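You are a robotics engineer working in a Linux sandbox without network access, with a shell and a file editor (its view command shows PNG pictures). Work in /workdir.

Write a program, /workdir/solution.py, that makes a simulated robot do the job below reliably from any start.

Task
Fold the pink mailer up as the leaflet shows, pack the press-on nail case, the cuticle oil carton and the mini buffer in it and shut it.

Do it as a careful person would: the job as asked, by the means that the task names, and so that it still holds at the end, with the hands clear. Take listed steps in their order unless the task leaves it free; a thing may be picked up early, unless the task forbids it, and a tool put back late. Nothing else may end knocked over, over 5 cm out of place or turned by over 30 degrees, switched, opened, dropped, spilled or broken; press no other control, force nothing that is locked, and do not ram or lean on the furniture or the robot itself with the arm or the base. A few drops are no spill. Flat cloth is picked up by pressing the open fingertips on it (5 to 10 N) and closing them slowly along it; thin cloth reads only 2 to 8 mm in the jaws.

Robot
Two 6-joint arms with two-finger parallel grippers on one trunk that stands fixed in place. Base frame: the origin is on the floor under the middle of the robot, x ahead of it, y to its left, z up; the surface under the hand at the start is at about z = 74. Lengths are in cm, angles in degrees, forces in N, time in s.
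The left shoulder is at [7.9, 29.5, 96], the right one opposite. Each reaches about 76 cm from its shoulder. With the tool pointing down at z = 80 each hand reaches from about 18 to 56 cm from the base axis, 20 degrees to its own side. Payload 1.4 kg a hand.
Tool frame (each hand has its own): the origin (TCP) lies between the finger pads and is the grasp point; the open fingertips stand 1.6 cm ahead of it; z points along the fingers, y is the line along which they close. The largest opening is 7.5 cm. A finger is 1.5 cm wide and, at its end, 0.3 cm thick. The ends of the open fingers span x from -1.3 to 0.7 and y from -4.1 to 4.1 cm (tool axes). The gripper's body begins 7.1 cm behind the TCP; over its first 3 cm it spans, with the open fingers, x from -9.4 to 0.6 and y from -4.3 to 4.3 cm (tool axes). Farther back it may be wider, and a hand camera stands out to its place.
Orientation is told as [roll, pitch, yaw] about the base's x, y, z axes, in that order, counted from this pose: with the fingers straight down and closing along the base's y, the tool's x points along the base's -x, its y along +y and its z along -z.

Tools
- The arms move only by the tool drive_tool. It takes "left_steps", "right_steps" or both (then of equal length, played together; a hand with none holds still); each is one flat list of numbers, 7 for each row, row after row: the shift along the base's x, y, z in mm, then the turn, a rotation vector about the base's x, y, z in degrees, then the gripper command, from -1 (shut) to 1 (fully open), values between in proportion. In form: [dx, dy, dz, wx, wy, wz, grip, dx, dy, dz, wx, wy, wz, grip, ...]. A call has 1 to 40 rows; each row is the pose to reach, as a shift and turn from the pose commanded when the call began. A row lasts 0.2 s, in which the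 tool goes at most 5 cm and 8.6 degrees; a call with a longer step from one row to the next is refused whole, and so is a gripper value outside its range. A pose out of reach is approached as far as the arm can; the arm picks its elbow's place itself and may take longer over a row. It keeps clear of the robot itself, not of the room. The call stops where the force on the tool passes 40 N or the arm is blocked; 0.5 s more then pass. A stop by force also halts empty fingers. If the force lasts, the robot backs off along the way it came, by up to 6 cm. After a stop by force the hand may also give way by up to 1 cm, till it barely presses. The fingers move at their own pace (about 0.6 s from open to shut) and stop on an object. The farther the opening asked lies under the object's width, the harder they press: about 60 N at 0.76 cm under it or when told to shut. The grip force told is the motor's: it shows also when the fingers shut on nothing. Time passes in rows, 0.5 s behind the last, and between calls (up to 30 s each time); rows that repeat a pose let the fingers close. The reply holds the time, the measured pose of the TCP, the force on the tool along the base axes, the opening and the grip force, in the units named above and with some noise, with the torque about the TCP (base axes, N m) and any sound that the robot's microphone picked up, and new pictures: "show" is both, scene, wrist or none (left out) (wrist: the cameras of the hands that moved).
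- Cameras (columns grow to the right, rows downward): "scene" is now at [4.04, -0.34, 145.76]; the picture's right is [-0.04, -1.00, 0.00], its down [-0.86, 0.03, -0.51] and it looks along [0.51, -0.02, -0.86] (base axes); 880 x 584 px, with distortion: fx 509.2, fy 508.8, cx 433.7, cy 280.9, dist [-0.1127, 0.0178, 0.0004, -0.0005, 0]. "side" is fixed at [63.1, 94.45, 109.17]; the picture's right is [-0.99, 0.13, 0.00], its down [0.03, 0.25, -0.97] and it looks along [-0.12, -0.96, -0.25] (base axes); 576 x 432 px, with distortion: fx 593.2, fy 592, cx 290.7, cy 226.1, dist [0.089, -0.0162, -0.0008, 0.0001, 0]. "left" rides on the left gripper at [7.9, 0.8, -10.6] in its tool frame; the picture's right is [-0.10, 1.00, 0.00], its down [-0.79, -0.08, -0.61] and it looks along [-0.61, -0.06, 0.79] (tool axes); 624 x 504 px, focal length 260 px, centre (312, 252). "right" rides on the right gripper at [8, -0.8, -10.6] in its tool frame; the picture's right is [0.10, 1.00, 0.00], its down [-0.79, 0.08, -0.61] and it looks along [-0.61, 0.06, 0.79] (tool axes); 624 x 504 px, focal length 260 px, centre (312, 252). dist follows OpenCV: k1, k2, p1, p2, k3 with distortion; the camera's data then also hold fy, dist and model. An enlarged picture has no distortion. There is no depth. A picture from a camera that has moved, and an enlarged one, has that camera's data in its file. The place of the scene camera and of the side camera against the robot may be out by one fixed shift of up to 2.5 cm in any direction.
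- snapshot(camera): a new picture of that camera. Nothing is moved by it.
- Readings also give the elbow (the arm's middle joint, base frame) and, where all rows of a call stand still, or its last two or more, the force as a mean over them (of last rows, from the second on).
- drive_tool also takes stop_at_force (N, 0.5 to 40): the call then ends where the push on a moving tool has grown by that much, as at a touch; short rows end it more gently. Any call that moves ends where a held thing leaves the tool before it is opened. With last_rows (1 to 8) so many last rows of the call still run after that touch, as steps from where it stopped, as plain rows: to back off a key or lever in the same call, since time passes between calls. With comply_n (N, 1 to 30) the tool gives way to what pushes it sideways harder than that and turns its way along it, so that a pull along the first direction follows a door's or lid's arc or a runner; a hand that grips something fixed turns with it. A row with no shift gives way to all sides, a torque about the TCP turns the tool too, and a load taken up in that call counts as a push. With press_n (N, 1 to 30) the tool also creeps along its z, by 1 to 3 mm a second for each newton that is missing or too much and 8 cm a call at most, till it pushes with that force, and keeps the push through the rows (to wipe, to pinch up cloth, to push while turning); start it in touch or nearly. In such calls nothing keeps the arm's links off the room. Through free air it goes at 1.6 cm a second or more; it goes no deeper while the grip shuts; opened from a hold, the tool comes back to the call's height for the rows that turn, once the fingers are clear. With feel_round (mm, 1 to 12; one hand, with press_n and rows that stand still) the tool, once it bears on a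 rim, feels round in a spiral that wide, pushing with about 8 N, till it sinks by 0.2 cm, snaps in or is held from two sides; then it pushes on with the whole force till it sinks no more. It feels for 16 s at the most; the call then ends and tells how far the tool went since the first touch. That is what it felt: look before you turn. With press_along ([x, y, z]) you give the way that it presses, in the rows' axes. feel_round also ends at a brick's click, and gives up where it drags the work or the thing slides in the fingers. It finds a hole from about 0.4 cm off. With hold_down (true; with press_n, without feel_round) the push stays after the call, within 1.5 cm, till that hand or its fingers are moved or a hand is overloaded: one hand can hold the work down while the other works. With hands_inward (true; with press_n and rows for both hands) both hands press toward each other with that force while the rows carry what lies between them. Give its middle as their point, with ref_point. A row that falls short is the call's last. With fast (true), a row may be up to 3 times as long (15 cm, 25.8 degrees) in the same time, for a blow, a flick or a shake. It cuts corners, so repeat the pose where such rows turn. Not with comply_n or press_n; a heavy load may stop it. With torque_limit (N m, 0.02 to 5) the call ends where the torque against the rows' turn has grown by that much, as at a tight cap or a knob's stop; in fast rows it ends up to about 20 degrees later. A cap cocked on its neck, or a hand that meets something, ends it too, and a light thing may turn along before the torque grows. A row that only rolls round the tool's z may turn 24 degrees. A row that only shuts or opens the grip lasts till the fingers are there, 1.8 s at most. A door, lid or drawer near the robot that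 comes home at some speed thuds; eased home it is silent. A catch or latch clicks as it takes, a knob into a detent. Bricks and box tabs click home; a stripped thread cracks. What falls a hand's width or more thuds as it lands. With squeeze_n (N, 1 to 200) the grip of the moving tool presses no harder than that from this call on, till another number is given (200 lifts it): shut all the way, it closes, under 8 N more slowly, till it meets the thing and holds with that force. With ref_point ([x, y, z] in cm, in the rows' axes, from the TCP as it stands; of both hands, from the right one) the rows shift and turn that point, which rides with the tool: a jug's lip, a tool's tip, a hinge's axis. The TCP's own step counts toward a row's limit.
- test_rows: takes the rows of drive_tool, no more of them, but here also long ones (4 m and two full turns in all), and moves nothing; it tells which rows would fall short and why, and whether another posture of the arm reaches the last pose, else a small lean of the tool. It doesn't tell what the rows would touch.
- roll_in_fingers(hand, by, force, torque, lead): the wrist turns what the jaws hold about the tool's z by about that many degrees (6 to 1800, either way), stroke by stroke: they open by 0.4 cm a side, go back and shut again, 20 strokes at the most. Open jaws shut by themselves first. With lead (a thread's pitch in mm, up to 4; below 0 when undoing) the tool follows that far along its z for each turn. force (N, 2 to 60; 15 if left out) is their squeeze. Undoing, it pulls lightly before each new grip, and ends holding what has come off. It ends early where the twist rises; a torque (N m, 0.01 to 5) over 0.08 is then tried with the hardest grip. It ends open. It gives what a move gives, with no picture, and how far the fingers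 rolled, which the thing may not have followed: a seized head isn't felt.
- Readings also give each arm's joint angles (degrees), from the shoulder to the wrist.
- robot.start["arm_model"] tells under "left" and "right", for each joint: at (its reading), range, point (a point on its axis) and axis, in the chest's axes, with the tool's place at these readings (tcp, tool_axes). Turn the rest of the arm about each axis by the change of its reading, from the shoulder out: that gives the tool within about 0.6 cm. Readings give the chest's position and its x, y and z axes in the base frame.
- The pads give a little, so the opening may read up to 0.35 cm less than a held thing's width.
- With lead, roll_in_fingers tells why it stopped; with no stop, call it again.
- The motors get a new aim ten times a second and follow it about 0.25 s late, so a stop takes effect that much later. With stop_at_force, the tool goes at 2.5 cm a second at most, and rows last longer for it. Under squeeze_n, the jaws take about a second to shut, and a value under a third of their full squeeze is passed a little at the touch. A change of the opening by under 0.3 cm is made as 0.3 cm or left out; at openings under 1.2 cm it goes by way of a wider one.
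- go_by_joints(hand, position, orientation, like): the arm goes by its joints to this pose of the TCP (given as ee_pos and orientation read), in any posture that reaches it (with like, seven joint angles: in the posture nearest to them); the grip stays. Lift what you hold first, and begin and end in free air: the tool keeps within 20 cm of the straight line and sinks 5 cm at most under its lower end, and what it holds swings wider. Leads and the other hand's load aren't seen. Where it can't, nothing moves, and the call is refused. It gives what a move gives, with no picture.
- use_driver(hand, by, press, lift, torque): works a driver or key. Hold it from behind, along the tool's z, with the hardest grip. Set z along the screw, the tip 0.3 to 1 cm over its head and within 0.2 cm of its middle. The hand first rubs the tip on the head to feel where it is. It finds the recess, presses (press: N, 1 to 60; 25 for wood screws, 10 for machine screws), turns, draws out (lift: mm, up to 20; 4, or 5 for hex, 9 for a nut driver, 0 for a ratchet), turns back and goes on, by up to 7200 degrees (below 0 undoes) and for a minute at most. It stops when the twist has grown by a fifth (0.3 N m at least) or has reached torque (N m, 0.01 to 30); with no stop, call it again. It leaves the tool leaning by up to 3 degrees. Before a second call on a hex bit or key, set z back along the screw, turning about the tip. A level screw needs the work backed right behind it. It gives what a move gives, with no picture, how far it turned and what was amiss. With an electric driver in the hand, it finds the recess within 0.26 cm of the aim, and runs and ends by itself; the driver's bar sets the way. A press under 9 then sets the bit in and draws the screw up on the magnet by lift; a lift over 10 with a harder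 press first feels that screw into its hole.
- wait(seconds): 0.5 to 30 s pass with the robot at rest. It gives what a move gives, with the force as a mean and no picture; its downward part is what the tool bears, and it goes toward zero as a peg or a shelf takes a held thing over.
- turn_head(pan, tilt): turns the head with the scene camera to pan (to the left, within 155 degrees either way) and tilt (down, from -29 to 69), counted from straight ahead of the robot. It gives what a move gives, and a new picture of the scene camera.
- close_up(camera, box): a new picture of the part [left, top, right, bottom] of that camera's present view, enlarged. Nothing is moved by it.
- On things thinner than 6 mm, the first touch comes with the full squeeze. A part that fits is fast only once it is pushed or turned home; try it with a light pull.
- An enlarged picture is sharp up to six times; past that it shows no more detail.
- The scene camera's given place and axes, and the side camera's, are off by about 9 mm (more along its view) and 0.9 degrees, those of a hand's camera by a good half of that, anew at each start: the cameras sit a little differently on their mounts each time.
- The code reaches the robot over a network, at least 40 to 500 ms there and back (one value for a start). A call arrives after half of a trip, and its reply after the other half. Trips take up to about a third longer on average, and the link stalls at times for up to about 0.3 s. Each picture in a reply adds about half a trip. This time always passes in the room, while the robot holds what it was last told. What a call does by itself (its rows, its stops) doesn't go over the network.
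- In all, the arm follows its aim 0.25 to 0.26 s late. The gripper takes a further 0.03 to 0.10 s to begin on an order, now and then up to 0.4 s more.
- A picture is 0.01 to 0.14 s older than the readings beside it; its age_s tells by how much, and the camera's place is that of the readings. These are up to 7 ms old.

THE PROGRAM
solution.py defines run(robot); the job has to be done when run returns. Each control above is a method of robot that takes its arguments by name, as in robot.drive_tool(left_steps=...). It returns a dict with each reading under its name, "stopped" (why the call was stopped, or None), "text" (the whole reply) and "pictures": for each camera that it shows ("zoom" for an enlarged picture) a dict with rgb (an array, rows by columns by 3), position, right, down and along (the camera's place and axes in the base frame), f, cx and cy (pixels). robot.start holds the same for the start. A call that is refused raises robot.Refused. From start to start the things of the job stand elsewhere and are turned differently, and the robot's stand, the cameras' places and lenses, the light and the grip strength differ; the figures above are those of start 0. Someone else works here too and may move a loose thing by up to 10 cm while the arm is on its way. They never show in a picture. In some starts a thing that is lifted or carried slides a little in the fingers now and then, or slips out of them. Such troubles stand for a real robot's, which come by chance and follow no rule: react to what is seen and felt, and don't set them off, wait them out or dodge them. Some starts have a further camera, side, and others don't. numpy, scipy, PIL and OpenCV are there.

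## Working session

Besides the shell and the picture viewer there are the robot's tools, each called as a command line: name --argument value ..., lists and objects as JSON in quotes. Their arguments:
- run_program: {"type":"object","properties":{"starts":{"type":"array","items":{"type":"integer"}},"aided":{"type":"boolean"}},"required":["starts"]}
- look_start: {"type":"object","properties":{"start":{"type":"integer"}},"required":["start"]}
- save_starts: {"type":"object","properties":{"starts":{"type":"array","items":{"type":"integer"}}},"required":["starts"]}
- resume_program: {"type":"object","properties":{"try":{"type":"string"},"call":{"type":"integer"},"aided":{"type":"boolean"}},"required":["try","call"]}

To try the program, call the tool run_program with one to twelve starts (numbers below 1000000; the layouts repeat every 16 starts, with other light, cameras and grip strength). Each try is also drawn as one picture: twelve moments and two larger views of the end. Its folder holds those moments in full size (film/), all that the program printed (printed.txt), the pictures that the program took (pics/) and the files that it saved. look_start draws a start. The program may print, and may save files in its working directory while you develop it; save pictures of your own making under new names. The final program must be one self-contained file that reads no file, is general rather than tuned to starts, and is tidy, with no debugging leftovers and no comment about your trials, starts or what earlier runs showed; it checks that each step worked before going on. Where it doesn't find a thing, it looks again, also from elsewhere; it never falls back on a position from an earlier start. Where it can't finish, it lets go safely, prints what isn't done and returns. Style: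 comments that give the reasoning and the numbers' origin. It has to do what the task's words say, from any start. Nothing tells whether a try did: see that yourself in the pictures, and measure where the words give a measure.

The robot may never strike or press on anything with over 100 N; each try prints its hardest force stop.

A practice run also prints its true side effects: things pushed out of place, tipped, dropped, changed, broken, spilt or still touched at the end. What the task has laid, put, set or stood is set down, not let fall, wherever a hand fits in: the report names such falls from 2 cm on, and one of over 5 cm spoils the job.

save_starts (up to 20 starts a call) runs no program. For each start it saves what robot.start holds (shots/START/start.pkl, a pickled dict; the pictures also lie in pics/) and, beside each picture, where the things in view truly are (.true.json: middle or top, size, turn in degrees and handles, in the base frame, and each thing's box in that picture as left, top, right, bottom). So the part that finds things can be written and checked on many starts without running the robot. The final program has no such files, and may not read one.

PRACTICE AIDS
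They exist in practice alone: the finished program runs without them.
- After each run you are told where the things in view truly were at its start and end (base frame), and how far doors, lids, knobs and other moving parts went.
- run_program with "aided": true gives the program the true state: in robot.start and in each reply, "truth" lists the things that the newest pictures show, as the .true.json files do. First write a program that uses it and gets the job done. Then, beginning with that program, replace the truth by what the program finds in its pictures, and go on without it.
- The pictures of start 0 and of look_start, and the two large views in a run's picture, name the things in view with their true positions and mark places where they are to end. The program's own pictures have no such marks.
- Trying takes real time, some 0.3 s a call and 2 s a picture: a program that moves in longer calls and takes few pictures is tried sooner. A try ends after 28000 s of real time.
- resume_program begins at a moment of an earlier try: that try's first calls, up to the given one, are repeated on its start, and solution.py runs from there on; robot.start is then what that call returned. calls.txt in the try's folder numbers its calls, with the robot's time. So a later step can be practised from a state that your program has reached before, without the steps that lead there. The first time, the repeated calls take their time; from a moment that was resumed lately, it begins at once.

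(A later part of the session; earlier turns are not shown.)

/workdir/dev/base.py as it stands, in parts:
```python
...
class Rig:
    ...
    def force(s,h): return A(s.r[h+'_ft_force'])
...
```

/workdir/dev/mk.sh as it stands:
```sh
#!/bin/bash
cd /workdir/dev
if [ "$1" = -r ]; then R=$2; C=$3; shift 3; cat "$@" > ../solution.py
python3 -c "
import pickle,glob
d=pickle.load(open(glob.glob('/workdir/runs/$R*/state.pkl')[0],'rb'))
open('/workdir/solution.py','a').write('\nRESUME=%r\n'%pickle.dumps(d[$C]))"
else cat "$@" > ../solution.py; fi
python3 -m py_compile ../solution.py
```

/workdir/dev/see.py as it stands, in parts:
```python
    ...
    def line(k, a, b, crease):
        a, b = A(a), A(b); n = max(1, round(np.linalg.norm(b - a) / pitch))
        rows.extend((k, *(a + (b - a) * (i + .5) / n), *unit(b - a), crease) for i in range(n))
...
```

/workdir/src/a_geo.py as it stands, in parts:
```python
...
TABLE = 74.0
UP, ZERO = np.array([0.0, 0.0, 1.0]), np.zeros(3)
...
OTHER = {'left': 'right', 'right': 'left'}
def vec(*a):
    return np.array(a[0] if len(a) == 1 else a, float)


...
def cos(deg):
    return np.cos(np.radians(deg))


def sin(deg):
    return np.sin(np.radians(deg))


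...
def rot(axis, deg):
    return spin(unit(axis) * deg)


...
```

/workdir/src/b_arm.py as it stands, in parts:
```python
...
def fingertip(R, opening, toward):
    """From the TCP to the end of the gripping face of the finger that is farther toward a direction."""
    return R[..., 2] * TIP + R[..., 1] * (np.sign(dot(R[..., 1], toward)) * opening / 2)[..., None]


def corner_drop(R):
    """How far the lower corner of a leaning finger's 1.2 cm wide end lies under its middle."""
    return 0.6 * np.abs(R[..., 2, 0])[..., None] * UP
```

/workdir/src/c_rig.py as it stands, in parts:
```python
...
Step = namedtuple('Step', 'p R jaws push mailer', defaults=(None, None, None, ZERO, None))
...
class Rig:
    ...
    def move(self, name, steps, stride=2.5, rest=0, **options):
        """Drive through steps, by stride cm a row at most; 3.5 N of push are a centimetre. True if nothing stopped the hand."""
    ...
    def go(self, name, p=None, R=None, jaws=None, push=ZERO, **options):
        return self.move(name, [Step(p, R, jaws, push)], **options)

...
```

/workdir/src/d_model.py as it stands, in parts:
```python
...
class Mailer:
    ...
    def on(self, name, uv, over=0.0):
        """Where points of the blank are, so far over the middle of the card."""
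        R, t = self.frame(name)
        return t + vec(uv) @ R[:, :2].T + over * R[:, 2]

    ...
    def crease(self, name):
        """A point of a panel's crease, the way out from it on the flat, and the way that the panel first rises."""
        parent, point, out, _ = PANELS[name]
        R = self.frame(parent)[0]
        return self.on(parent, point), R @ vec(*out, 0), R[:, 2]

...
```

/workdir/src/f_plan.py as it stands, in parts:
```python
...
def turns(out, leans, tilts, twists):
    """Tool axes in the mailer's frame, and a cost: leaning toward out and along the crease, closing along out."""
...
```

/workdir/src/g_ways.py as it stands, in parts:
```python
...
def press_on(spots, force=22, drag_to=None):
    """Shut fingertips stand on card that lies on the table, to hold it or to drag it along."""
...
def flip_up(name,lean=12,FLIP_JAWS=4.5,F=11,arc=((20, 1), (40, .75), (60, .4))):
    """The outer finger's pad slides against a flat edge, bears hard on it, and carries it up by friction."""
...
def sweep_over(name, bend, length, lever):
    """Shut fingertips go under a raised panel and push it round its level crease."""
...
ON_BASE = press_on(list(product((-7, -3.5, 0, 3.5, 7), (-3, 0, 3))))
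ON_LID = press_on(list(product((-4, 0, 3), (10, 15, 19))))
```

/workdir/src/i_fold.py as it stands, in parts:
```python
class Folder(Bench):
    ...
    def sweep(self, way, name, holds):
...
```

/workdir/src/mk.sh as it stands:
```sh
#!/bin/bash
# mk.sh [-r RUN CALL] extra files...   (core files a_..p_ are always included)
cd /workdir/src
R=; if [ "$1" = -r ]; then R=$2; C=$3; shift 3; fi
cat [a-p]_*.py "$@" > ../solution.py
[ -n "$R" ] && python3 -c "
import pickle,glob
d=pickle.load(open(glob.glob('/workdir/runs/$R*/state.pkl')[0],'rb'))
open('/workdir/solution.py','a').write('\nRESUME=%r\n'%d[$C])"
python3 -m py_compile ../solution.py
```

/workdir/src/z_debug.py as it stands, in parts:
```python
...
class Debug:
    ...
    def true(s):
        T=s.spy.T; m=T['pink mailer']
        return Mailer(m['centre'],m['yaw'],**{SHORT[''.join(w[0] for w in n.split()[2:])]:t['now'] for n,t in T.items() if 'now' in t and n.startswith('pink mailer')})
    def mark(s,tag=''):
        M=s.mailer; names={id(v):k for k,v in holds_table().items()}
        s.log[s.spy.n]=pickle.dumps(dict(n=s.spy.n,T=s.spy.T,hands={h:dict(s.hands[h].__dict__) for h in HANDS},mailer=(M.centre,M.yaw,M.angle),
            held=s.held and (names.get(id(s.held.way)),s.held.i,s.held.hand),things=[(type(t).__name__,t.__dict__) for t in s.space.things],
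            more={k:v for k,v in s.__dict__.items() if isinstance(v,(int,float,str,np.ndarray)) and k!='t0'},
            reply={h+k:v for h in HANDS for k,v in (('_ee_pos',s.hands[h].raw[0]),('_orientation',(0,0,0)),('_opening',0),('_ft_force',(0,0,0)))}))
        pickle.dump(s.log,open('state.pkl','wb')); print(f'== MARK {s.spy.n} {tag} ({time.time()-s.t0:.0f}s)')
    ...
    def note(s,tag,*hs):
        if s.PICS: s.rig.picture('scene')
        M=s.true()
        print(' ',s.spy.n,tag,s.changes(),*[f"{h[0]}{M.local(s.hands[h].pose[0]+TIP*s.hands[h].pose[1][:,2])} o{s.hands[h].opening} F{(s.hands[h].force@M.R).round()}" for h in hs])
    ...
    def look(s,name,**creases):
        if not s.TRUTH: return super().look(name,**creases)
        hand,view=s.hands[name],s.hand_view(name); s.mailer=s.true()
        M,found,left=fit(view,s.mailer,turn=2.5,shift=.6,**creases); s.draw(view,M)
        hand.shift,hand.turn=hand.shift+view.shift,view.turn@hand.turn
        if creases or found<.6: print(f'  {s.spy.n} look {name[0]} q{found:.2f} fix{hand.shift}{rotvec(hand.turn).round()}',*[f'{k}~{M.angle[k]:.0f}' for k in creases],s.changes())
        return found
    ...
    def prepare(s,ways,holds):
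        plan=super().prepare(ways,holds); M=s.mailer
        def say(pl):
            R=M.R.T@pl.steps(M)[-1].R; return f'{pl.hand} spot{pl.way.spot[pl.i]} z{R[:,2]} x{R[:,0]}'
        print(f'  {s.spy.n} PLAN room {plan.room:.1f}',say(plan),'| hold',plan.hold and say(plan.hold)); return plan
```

resume_program --try "047_start3" --call 96 --aided true

```text
start 3: the program ran to its end; ended at 331 s after 64 calls; force stops 1, the hardest at 40 N; side effects: nail mailer is still touched; picture: runs/049_start3/film.png
truly, at the start (base frame, cm): pink mailer middle [39.0, -27.4, 74.1], turned -127.0 degrees; press-on nail case middle [49.9, 13.0, 75.2], turned -179.0 degrees; pink mailer inside top [39.3, -27.7, 74.3], turned -127.0 degrees; cuticle oil carton middle [49.8, 20.2, 75.2], turned -179.0 degrees; mini buffer middle [49.7, 25.8, 75.2], turned -179.0 degrees; pink mailer left front ear middle [39.2, -12.4, 74.1], turned to -0.0 degrees (shut 90.0, open 0.0); pink mailer front wall middle [31.8, -21.9, 74.1], turned to 0.0 degrees (shut 90.0, open 0.0); pink mailer left outer wall middle [46.8, -17.1, 74.1], turned to -0.0 degrees (shut 90.0, open 0.0); pink mailer left wall top middle [49.0, -14.3, 74.1], turned to 0.0 degrees (shut 90.0, open 0.0); pink mailer right front ear middle [24.5, -31.6, 74.1], turned to -0.0 degrees (shut 90.0, open 0.0); pink mailer left inner wall middle [51.0, -11.6, 74.1], turned to 0.0 degrees (shut 90.0, open 0.0); pink mailer right outer wall middle [31.1, -37.8, 74.1], turned to -0.0 degrees (shut 90.0, open 0.0); pink mailer left back ear middle [53.4, -23.2, 74.1], turned to 0.0 degrees (shut 90.0, open 0.0); pink mailer back wall middle [46.2, -32.9, 74.1], turned to -0.0 degrees (shut 90.0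, open 0.0); pink mailer right wall top middle [29.0, -40.5, 74.1], turned to 0.0 degrees (shut 90.0, open 0.0); pink mailer right inner wall middle [26.9, -43.3, 74.1], turned to 0.0 degrees (shut 90.0, open 0.0)
truly, at the end (base frame, cm): pink mailer middle [38.4, -14.3, 74.1], turned -127.0 degrees; press-on nail case middle [50.0, 13.3, 75.2], turned -179.0 degrees; pink mailer inside top [38.7, -14.5, 74.3], turned -127.0 degrees; cuticle oil carton middle [49.9, 20.5, 75.2], turned -179.0 degrees; mini buffer middle [49.9, 26.1, 75.2], turned -179.0 degrees; pink mailer front wall middle [31.1, -8.9, 74.2], turned to 1.3 degrees (shut 90.0, open 0.0); pink mailer back wall middle [45.6, -19.7, 74.2], turned to 0.0 degrees (shut 90.0, open 0.0); pink mailer left front ear middle [38.5, 0.8, 74.2], turned to 0.0 degrees (shut 90.0, open 0.0); pink mailer right outer wall middle [30.6, -24.7, 74.2], turned to 0.0 degrees (shut 90.0, open 0.0); pink mailer right back ear middle [38.5, -29.0, 75.6], turned to 32.8 degrees (shut 90.0, open 0.0); pink mailer right wall top middle [28.5, -27.5, 74.2], turned to 5.8 degrees (shut 90.0, open 0.0); pink mailer right front ear middle [24.2, -18.4, 75.5], turned to 29.5 degrees (shut 90.0, open 0.0); pink mailer left outer wall middle [46.1, -3.9, 74.2], turned to 0.0 degrees (shut 90.0, open 0.0); pink mailer lid middle [52.8, -25.0, 74.2], turned to -0.0 degrees (shut 90.0, open 0.0); pink mailer left back ear middle [52.8, -9.9, 74.2], turned to 0.2 degrees (shut 90.0, open 0.0); pink mailer left wall top middle [48.2, -1.1, 74.2], turned to -0.0 degrees (shut 90.0, open 0.0)
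truly, parts that move: pink mailer left front ear turns from 90 (shut) to 0 (open) degrees: -0 at the start, -0 to -0 on the way, 0 at the end; pink mailer front wall turns from 90 (shut) to 0 (open) degrees: 0 at the start, 0 to 6.6 on the way, 1.3 at the end; pink mailer left outer wall turns from 90 (shut) to 0 (open) degrees: -0 at the start, -0 to -0 on the way, 0 at the end; pink mailer left wall top turns from 90 (shut) to 0 (open) degrees: 0 at the start, 0 to 0 on the way, -0 at the end; pink mailer right front ear turns from 90 (shut) to 0 (open) degrees: -0 at the start, -0 to 29.6 on the way, 29.5 at the end; pink mailer left inner wall turns from 90 (shut) to 0 (open) degrees: 0 at the start, 0 to 0 on the way, 0 at the end; pink mailer right outer wall turns from 90 (shut) to 0 (open) degrees: -0 at the start, -0 to -0 on the way, 0 at the end; pink mailer left back ear turns from 90 (shut) to 0 (open) degrees: 0 at the start, 0 to 0.2 on the way, 0.2 at the end
(4.5, 12, 0, 4) | in:1.4,0.39 F12,10 e-0.00 | 1.2:-1.1,1.09 F0,-4 e-0.00 | 1.8:-2.0,1.87 F0,-4 e-0.00 | 2s:-2.1,1.99 F1,-5 e-0.00
(4.5, 12, 0, 7) | in:-0.4,0.45 F13,7 e-0.00 | 1.2:-0.5,0.77 F6,-5 e0.16 | 1.8:-0.5,1.22 F4,-6 e0.60 | 2s:-0.5,1.23 F6,-6 e0.61
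(4.5, 12, 0, 11) | in:-0.5,0.39 F16,5 e0.04 | 1.2:-0.6,0.73 F10,-5 e0.22 | 1.8:-0.6,1.14 F9,-6 e0.63 | 2s:-0.6,1.17 F10,-6 e0.64
(4.5, 25, 0, 7) | in:-0.5,0.18 F9,7 e0.00 | 1.2:-0.6,0.74 F5,-7 e0.41 | 1.8:-3.7,3.63 F0,-2 e0.09 | 2s:-3.8,3.65 F1,-2 e0.09
(7.5, 6, 0, 7) | in:-0.3,0.31 F13,6 e0.08 | 1.2:-0.4,0.50 F7,-4 e0.14 | 1.8:-0.4,0.78 F7,-5 e0.38 | 2s:-0.5,0.80 F6,-6 e0.41
(0, 3, 0, 7) | in:-0.3,0.29 F12,6 e0.10 | 1.2:-0.3,0.58 F3,-6 e0.24 | 1.8:-0.4,1.07 F5,-6 e0.71 | 2s:-0.4,1.08 F5,-6 e0.72
   >> 147 stopped in row 14 (right hand): the force on the tool passed its limit at 40 N (the readings are from after the stop); the commanded pose is now the measured one
(0, 18, 0, 7) | in:-0.1,0.41 F1,2 e0.02 | 1.2:-2.4,2.34 F-0,-3 e0.02 | 1.8:-3.3,3.20 F0,-3 e0.02 | 2s:-3.4,3.32 F-0,-4 e0.02
(4.5, 12, 20, 7) | in:0.4,0.39 F11,3 e0.02 | 1.2:-3.0,1.72 F1,-5 e0.14 | 1.8:-5.3,3.75 F-2,-4 e0.14 | 2s:-5.3,3.83 F-1,-4 e0.14
```

```bash
cd /workdir/src
cat > x2.py <<'EOF'
class Job(Debug,Folder): pass
MID=press_on(list(product((-3,0,3),(-2,0,2))))
def trial(j,name,side,turn,spot,jaws,F,L,roll=0):
    rig=j.rig; H=j.hands[side]; M=j.mailer; R=M.R@turn; out=M.crease(name)[1]; ax=np.cross(UP,out)
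    e=M.on(name,spot)*(1,1,0)+TABLE*UP; line=[name]
    def at(a):
        Q=rot(ax,roll*a)@R; return e+L*(sin(a)*UP-(1-cos(a))*out)+corner_drop(Q)-fingertip(Q,jaws,out),Q
    p=at(0)[0]
    def say(tag):
        q,Q=H.pose; t=q+fingertip(Q,jaws,out)-corner_drop(Q)-e; a=j.true().angle[name]
        line.append(f"{tag}: w{a:.0f} d{t@out+L*(1-cos(a)):.1f},{t[2]-L*sin(a):.2f} L{np.degrees(np.arcsin(-Q[:,2]@out)):.0f} F{H.force@out:.0f},{H.force[2]:.0f}")
    rig.move(side,[Step(p+out+2*UP,R,jaws),Step(p+out+.8*UP)],rest=2); j.look(side)
    rig.move(side,[Step(p+out,R,push=-4*UP),Step(p,R,push=-4*UP-F*out)],stride=.4); say('in')
    for a in (10,16,22,28,34,42,50,60):
        rig.go(side,*at(a),push=-F*out,stride=5,show='wrist'); say(a)
        if a>16 and j.true().angle[name]<a*.3: break
    rig.go(side,p+5*UP+1*out); print(' | '.join(line))
def run(robot):
    j=Job(robot)
    trial(j,'front','left',turns((0,-1),(10,),(0,),(180,))[0][0],vec(-5,-12.2),4.5,10,6.3)
    plan=j.prepare([flip_up('wingR')],[ON_LID]); j.look(plan.hand); j.mark('wing')
    trial(j,'wingR',plan.hand,turns((1,0),(7,),(0,),(180,))[0][0],vec(14,19),7.5,8,5.27)
EOF
./mk.sh -r 047 96 z_debug.py x2.py
```

```text
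(no output)
```

resume_program --try "047_start3" --call 96 --aided true

```text
start 3: the program ran to its end; ended at 299 s after 31 calls; force stops 0; side effects: nail mailer back is still touched; picture: runs/050_start3/film.png
truly, at the start (base frame, cm): pink mailer middle [39.0, -27.4, 74.1], turned -127.0 degrees; press-on nail case middle [49.9, 13.0, 75.2], turned -179.0 degrees; pink mailer inside top [39.3, -27.7, 74.3], turned -127.0 degrees; cuticle oil carton middle [49.8, 20.2, 75.2], turned -179.0 degrees; mini buffer middle [49.7, 25.8, 75.2], turned -179.0 degrees; pink mailer left front ear middle [39.2, -12.4, 74.1], turned to -0.0 degrees (shut 90.0, open 0.0); pink mailer front wall middle [31.8, -21.9, 74.1], turned to 0.0 degrees (shut 90.0, open 0.0); pink mailer left outer wall middle [46.8, -17.1, 74.1], turned to -0.0 degrees (shut 90.0, open 0.0); pink mailer left wall top middle [49.0, -14.3, 74.1], turned to 0.0 degrees (shut 90.0, open 0.0); pink mailer right front ear middle [24.5, -31.6, 74.1], turned to -0.0 degrees (shut 90.0, open 0.0); pink mailer left inner wall middle [51.0, -11.6, 74.1], turned to 0.0 degrees (shut 90.0, open 0.0); pink mailer right outer wall middle [31.1, -37.8, 74.1], turned to -0.0 degrees (shut 90.0, open 0.0); pink mailer left back ear middle [53.4, -23.2, 74.1], turned to 0.0 degrees (shut 90.0, open 0.0); pink mailer back wall middle [46.2, -32.9, 74.1], turned to -0.0 degrees (shut 90.0, open 0.0); pink mailer right wall top middle [29.0, -40.5, 74.1], turned to 0.0 degrees (shut 90.0, open 0.0); pink mailer right inner wall middle [26.9, -43.3, 74.1], turned to 0.0 degrees (shut 90.0, open 0.0)
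truly, at the end (base frame, cm): pink mailer middle [37.4, -13.6, 74.2], turned -123.0 degrees; press-on nail case middle [50.0, 13.3, 75.2], turned -179.0 degrees; pink mailer inside top [37.7, -13.8, 74.3], turned -123.0 degrees; cuticle oil carton middle [49.9, 20.5, 75.2], turned -179.0 degrees; mini buffer middle [49.9, 26.1, 75.2], turned -179.0 degrees; pink mailer back wall middle [45.0, -18.6, 74.1], turned to -0.0 degrees (shut 90.0, open 0.0); pink mailer right lid wing middle [46.6, -32.4, 75.4], turned to 33.1 degrees (shut 90.0, open 0.0); pink mailer left back ear middle [51.5, -8.4, 74.2], turned to 0.2 degrees (shut 90.0, open 0.0); pink mailer lid middle [52.4, -23.4, 74.1], turned to 0.0 degrees (shut 90.0, open 0.0); pink mailer right back ear middle [38.4, -28.2, 75.6], turned to 32.8 degrees (shut 90.0, open 0.0); pink mailer left lid wing middle [58.5, -14.3, 74.2], turned to 0.1 degrees (shut 90.0, open 0.0); pink mailer left outer wall middle [44.6, -2.7, 74.2], turned to 0.0 degrees (shut 90.0, open 0.0); pink mailer tuck flap middle [59.5, -28.1, 74.2], turned to 0.0 degrees (shut 90.0, open 0.0); pink mailer left wall top middle [46.5, 0.2, 74.2], turned to -0.0 degrees (shut 90.0, open 0.0); pink mailer left inner wall middle [48.4, 3.1, 74.2], turned to -0.0 degrees (shut 90.0, open 0.0); pink mailer front wall middle [29.9, -8.6, 74.2], turned to 0.1 degrees (shut 90.0, open 0.0)
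truly, parts that move: pink mailer left front ear turns from 90 (shut) to 0 (open) degrees: -0 at the start, -0 to -0 on the way, 0 at the end; pink mailer front wall turns from 90 (shut) to 0 (open) degrees: 0 at the start, 0 to 12.2 on the way, 0.1 at the end; pink mailer left outer wall turns from 90 (shut) to 0 (open) degrees: -0 at the start, -0 to -0 on the way, 0 at the end; pink mailer left wall top turns from 90 (shut) to 0 (open) degrees: 0 at the start, 0 to 0 on the way, -0 at the end; pink mailer right front ear turns from 90 (shut) to 0 (open) degrees: -0 at the start, -0 to 29.6 on the way, 29.6 at the end; pink mailer left inner wall turns from 90 (shut) to 0 (open) degrees: 0 at the start, 0 to 0 on the way, -0 at the end; pink mailer right outer wall turns from 90 (shut) to 0 (open) degrees: -0 at the start, -0 to -0 on the way, 0 at the end; pink mailer left back ear turns from 90 (shut) to 0 (open) degrees: 0 at the start, 0 to 0.2 on the way, 0.2 at the end
front | in: w-0 d-0.5,0.41 L10 F13,6 | 10: w1 d-0.6,0.55 L10 F10,-5 | 16: w4 d-0.6,0.57 L10 F8,-6 | 22: w8 d-0.6,0.60 L10 F9,-7 | 28: w12 d-0.6,0.62 L10 F9,-7 | 34: w0 d-6.0,5.00 L19 F-3,-3
  114 PLAN room 2.3 right spot[14. 19.] z[-0.2  0.  -1. ] x[-0. -1.  0.] | hold left spot[-4. 10.] z[-0.   0.4 -0.9] x[1. 0. 0.]
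== MARK 115 wing (62s)
wingR | in: w0 d-0.1,0.42 L6 F8,8 | 10: w1 d-0.3,0.41 L6 F7,-3 | 16: w3 d-0.3,0.45 L6 F8,-4 | 22: w9 d-0.3,0.47 L6 F8,-4 | 28: w14 d-0.3,0.52 L6 F7,-4 | 34: w21 d-0.4,0.53 L6 F7,-3 | 42: w31 d-0.3,0.51 L6 F7,-2 | 50: w43 d-0.4,0.61 L6 F9,0 | 60: w69 d-0.2,0.68 L8 F8,5
```

```bash
cd /workdir/src
cat > x2.py <<'EOF'
class Job(Debug,Folder): pass
MID=press_on(list(product((-3,0,3),(-2,0,2))))
def trial(j,name,side,turn,spot,jaws,F,L,roll=0):
    rig=j.rig; H=j.hands[side]; M=j.mailer; R=M.R@turn; out=M.crease(name)[1]; ax=np.cross(UP,out)
    e=M.on(name,spot)*(1,1,0)+TABLE*UP; line=[name]
    def at(a):
        Q=rot(ax,roll*a)@R; return e+L*(sin(a)*UP-(1-cos(a))*out)+corner_drop(Q)-fingertip(Q,jaws,out)+out*(0 if jaws else .3),Q
    p=at(0)[0]
    def say(tag):
        q,Q=H.pose; t=q+fingertip(Q,jaws,out)-corner_drop(Q)-e; a=j.true().angle[name]
        line.append(f"{tag}: w{a:.0f} d{t@out+L*(1-cos(a)):.1f},{t[2]-L*sin(a):.2f} L{np.degrees(np.arcsin(-Q[:,2]@out)):.0f} F{H.force@out:.0f},{H.force[2]:.0f}")
    rig.move(side,[Step(p+out+2*UP,R,jaws),Step(p+out+.8*UP)],rest=2); j.look(side)
    rig.go(OTHER[side],push=-19*UP+5*out)
    rig.move(side,[Step(p+out,R,push=-4*UP),Step(p,R,push=-4*UP-F*out)],stride=.4); say('in')
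    for a in (16,22,28,34,42,50,58):
        rig.go(side,*at(a),push=-F*out,stride=1,show='wrist'); say(a)
        if a>22 and j.true().angle[name]<a*.2: break
    rig.go(side,p+5*UP+1*out); print(' | '.join(line)); j.note('end',OTHER[side])
def run(robot):
    j=Job(robot)
    trial(j,'front','left',turns((0,-1),(2,),(0,),(180,))[0][0],vec(-5,-12.2),0,12,6.3)
    j.mark('front')
    j.sweep(sweep_over('bearR',125,5.6,3.8),'bearR',[MID]) if 0 else 0
    if j.true().angle['front']>5:
        j.mailer=j.true(); j.sweep(sweep_over('front',160,19,4.7),'front',[ON_BASE])
EOF
./mk.sh -r 047 96 z_debug.py x2.py
```

```text
(no output)
```

resume_program --try "047_start3" --call 96 --aided true

```text
start 3: the program ran to its end; ended at 248 s after 10 calls; force stops 0; side effects: nail mailer is still touched; picture: runs/051_start3/film.png
truly, at the start (base frame, cm): pink mailer middle [39.0, -27.4, 74.1], turned -127.0 degrees; press-on nail case middle [49.9, 13.0, 75.2], turned -179.0 degrees; pink mailer inside top [39.3, -27.7, 74.3], turned -127.0 degrees; cuticle oil carton middle [49.8, 20.2, 75.2], turned -179.0 degrees; mini buffer middle [49.7, 25.8, 75.2], turned -179.0 degrees; pink mailer left front ear middle [39.2, -12.4, 74.1], turned to -0.0 degrees (shut 90.0, open 0.0); pink mailer front wall middle [31.8, -21.9, 74.1], turned to 0.0 degrees (shut 90.0, open 0.0); pink mailer left outer wall middle [46.8, -17.1, 74.1], turned to -0.0 degrees (shut 90.0, open 0.0); pink mailer left wall top middle [49.0, -14.3, 74.1], turned to 0.0 degrees (shut 90.0, open 0.0); pink mailer right front ear middle [24.5, -31.6, 74.1], turned to -0.0 degrees (shut 90.0, open 0.0); pink mailer left inner wall middle [51.0, -11.6, 74.1], turned to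 0.0 degrees (shut 90.0, open 0.0); pink mailer right outer wall middle [31.1, -37.8, 74.1], turned to -0.0 degrees (shut 90.0, open 0.0); pink mailer left back ear middle [53.4, -23.2, 74.1], turned to 0.0 degrees (shut 90.0, open 0.0); pink mailer back wall middle [46.2, -32.9, 74.1], turned to -0.0 degrees (shut 90.0, open 0.0); pink mailer right wall top middle [29.0, -40.5, 74.1], turned to 0.0 degrees (shut 90.0, open 0.0); pink mailer right inner wall middle [26.9, -43.3, 74.1], turned to 0.0 degrees (shut 90.0, open 0.0)
truly, at the end (base frame, cm): pink mailer middle [37.4, -13.5, 74.1], turned -124.0 degrees; press-on nail case middle [50.0, 13.3, 75.2], turned -179.0 degrees; pink mailer inside top [37.7, -13.7, 74.3], turned -124.0 degrees; cuticle oil carton middle [49.9, 20.5, 75.2], turned -179.0 degrees; mini buffer middle [49.9, 26.1, 75.2], turned -179.0 degrees; pink mailer back wall middle [44.9, -18.5, 74.2], turned to 0.0 degrees (shut 90.0, open 0.0); pink mailer front wall middle [29.9, -8.4, 74.2], turned to 0.1 degrees (shut 90.0, open 0.0); pink mailer left front ear middle [36.8, 1.6, 74.2], turned to 0.0 degrees (shut 90.0, open 0.0); pink mailer right back ear middle [38.2, -28.2, 75.6], turned to 32.8 degrees (shut 90.0, open 0.0); pink mailer right outer wall middle [30.1, -24.2, 74.2], turned to 0.0 degrees (shut 90.0, open 0.0); pink mailer right wall top middle [28.1, -27.1, 74.2], turned to 5.8 degrees (shut 90.0, open 0.0); pink mailer right front ear middle [23.4, -18.2, 75.5], turned to 29.6 degrees (shut 90.0, open 0.0); pink mailer lid middle [52.2, -23.5, 74.2], turned to -0.0 degrees (shut 90.0, open 0.0); pink mailer left back ear middle [51.5, -8.4, 74.2], turned to 0.2 degrees (shut 90.0, open 0.0); pink mailer left outer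 wall middle [44.6, -2.7, 74.2], turned to 0.0 degrees (shut 90.0, open 0.0); pink mailer right inner wall middle [26.3, -29.9, 75.1], turned to 9.8 degrees (shut 90.0, open 0.0)
truly, parts that move: pink mailer left front ear turns from 90 (shut) to 0 (open) degrees: -0 at the start, -0 to -0 on the way, 0 at the end; pink mailer front wall turns from 90 (shut) to 0 (open) degrees: 0 at the start, 0 to 13.7 on the way, 0.1 at the end; pink mailer left outer wall turns from 90 (shut) to 0 (open) degrees: -0 at the start, -0 to -0 on the way, 0 at the end; pink mailer left wall top turns from 90 (shut) to 0 (open) degrees: 0 at the start, 0 to 0 on the way, -0 at the end; pink mailer right front ear turns from 90 (shut) to 0 (open) degrees: -0 at the start, -0 to 29.6 on the way, 29.6 at the end; pink mailer left inner wall turns from 90 (shut) to 0 (open) degrees: 0 at the start, 0 to 0 on the way, 0 at the end; pink mailer right outer wall turns from 90 (shut) to 0 (open) degrees: -0 at the start, -0 to -0 on the way, 0 at the end; pink mailer left back ear turns from 90 (shut) to 0 (open) degrees: 0 at the start, 0 to 0.2 on the way, 0.2 at the end
front | in: w-0 d-0.4,0.37 L3 F16,4 | 16: w6 d-0.5,0.53 L3 F9,-6 | 22: w10 d-0.5,0.57 L2 F10,-7 | 28: w14 d-0.5,0.55 L2 F9,-7 | 34: w0 d-8.1,6.33 L16 F-2,-0
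  106 end [ 37.4 -13.5]-124  r[2.8 2.4 0.5] o0.0 F[ 2.  4. 25.]
== MARK 106 front (25s)
```

```bash
cd /workdir; ls src; wc -l src/*.py
```

```text
a_geo.py
b_arm.py
c_rig.py
d_model.py
e_see.py
f_plan.py
g_ways.py
h_job.py
i_fold.py
lib.py
mk.sh
t.py
x1.py
x2.py
z_debug.py
   84 src/a_geo.py
  102 src/b_arm.py
  107 src/c_rig.py
  118 src/d_model.py
  173 src/e_see.py
  147 src/f_plan.py
   99 src/g_ways.py
   86 src/h_job.py
   70 src/i_fold.py
   10 src/lib.py
    8 src/t.py
   10 src/x1.py
   25 src/x2.py
   71 src/z_debug.py
 1110 total
```

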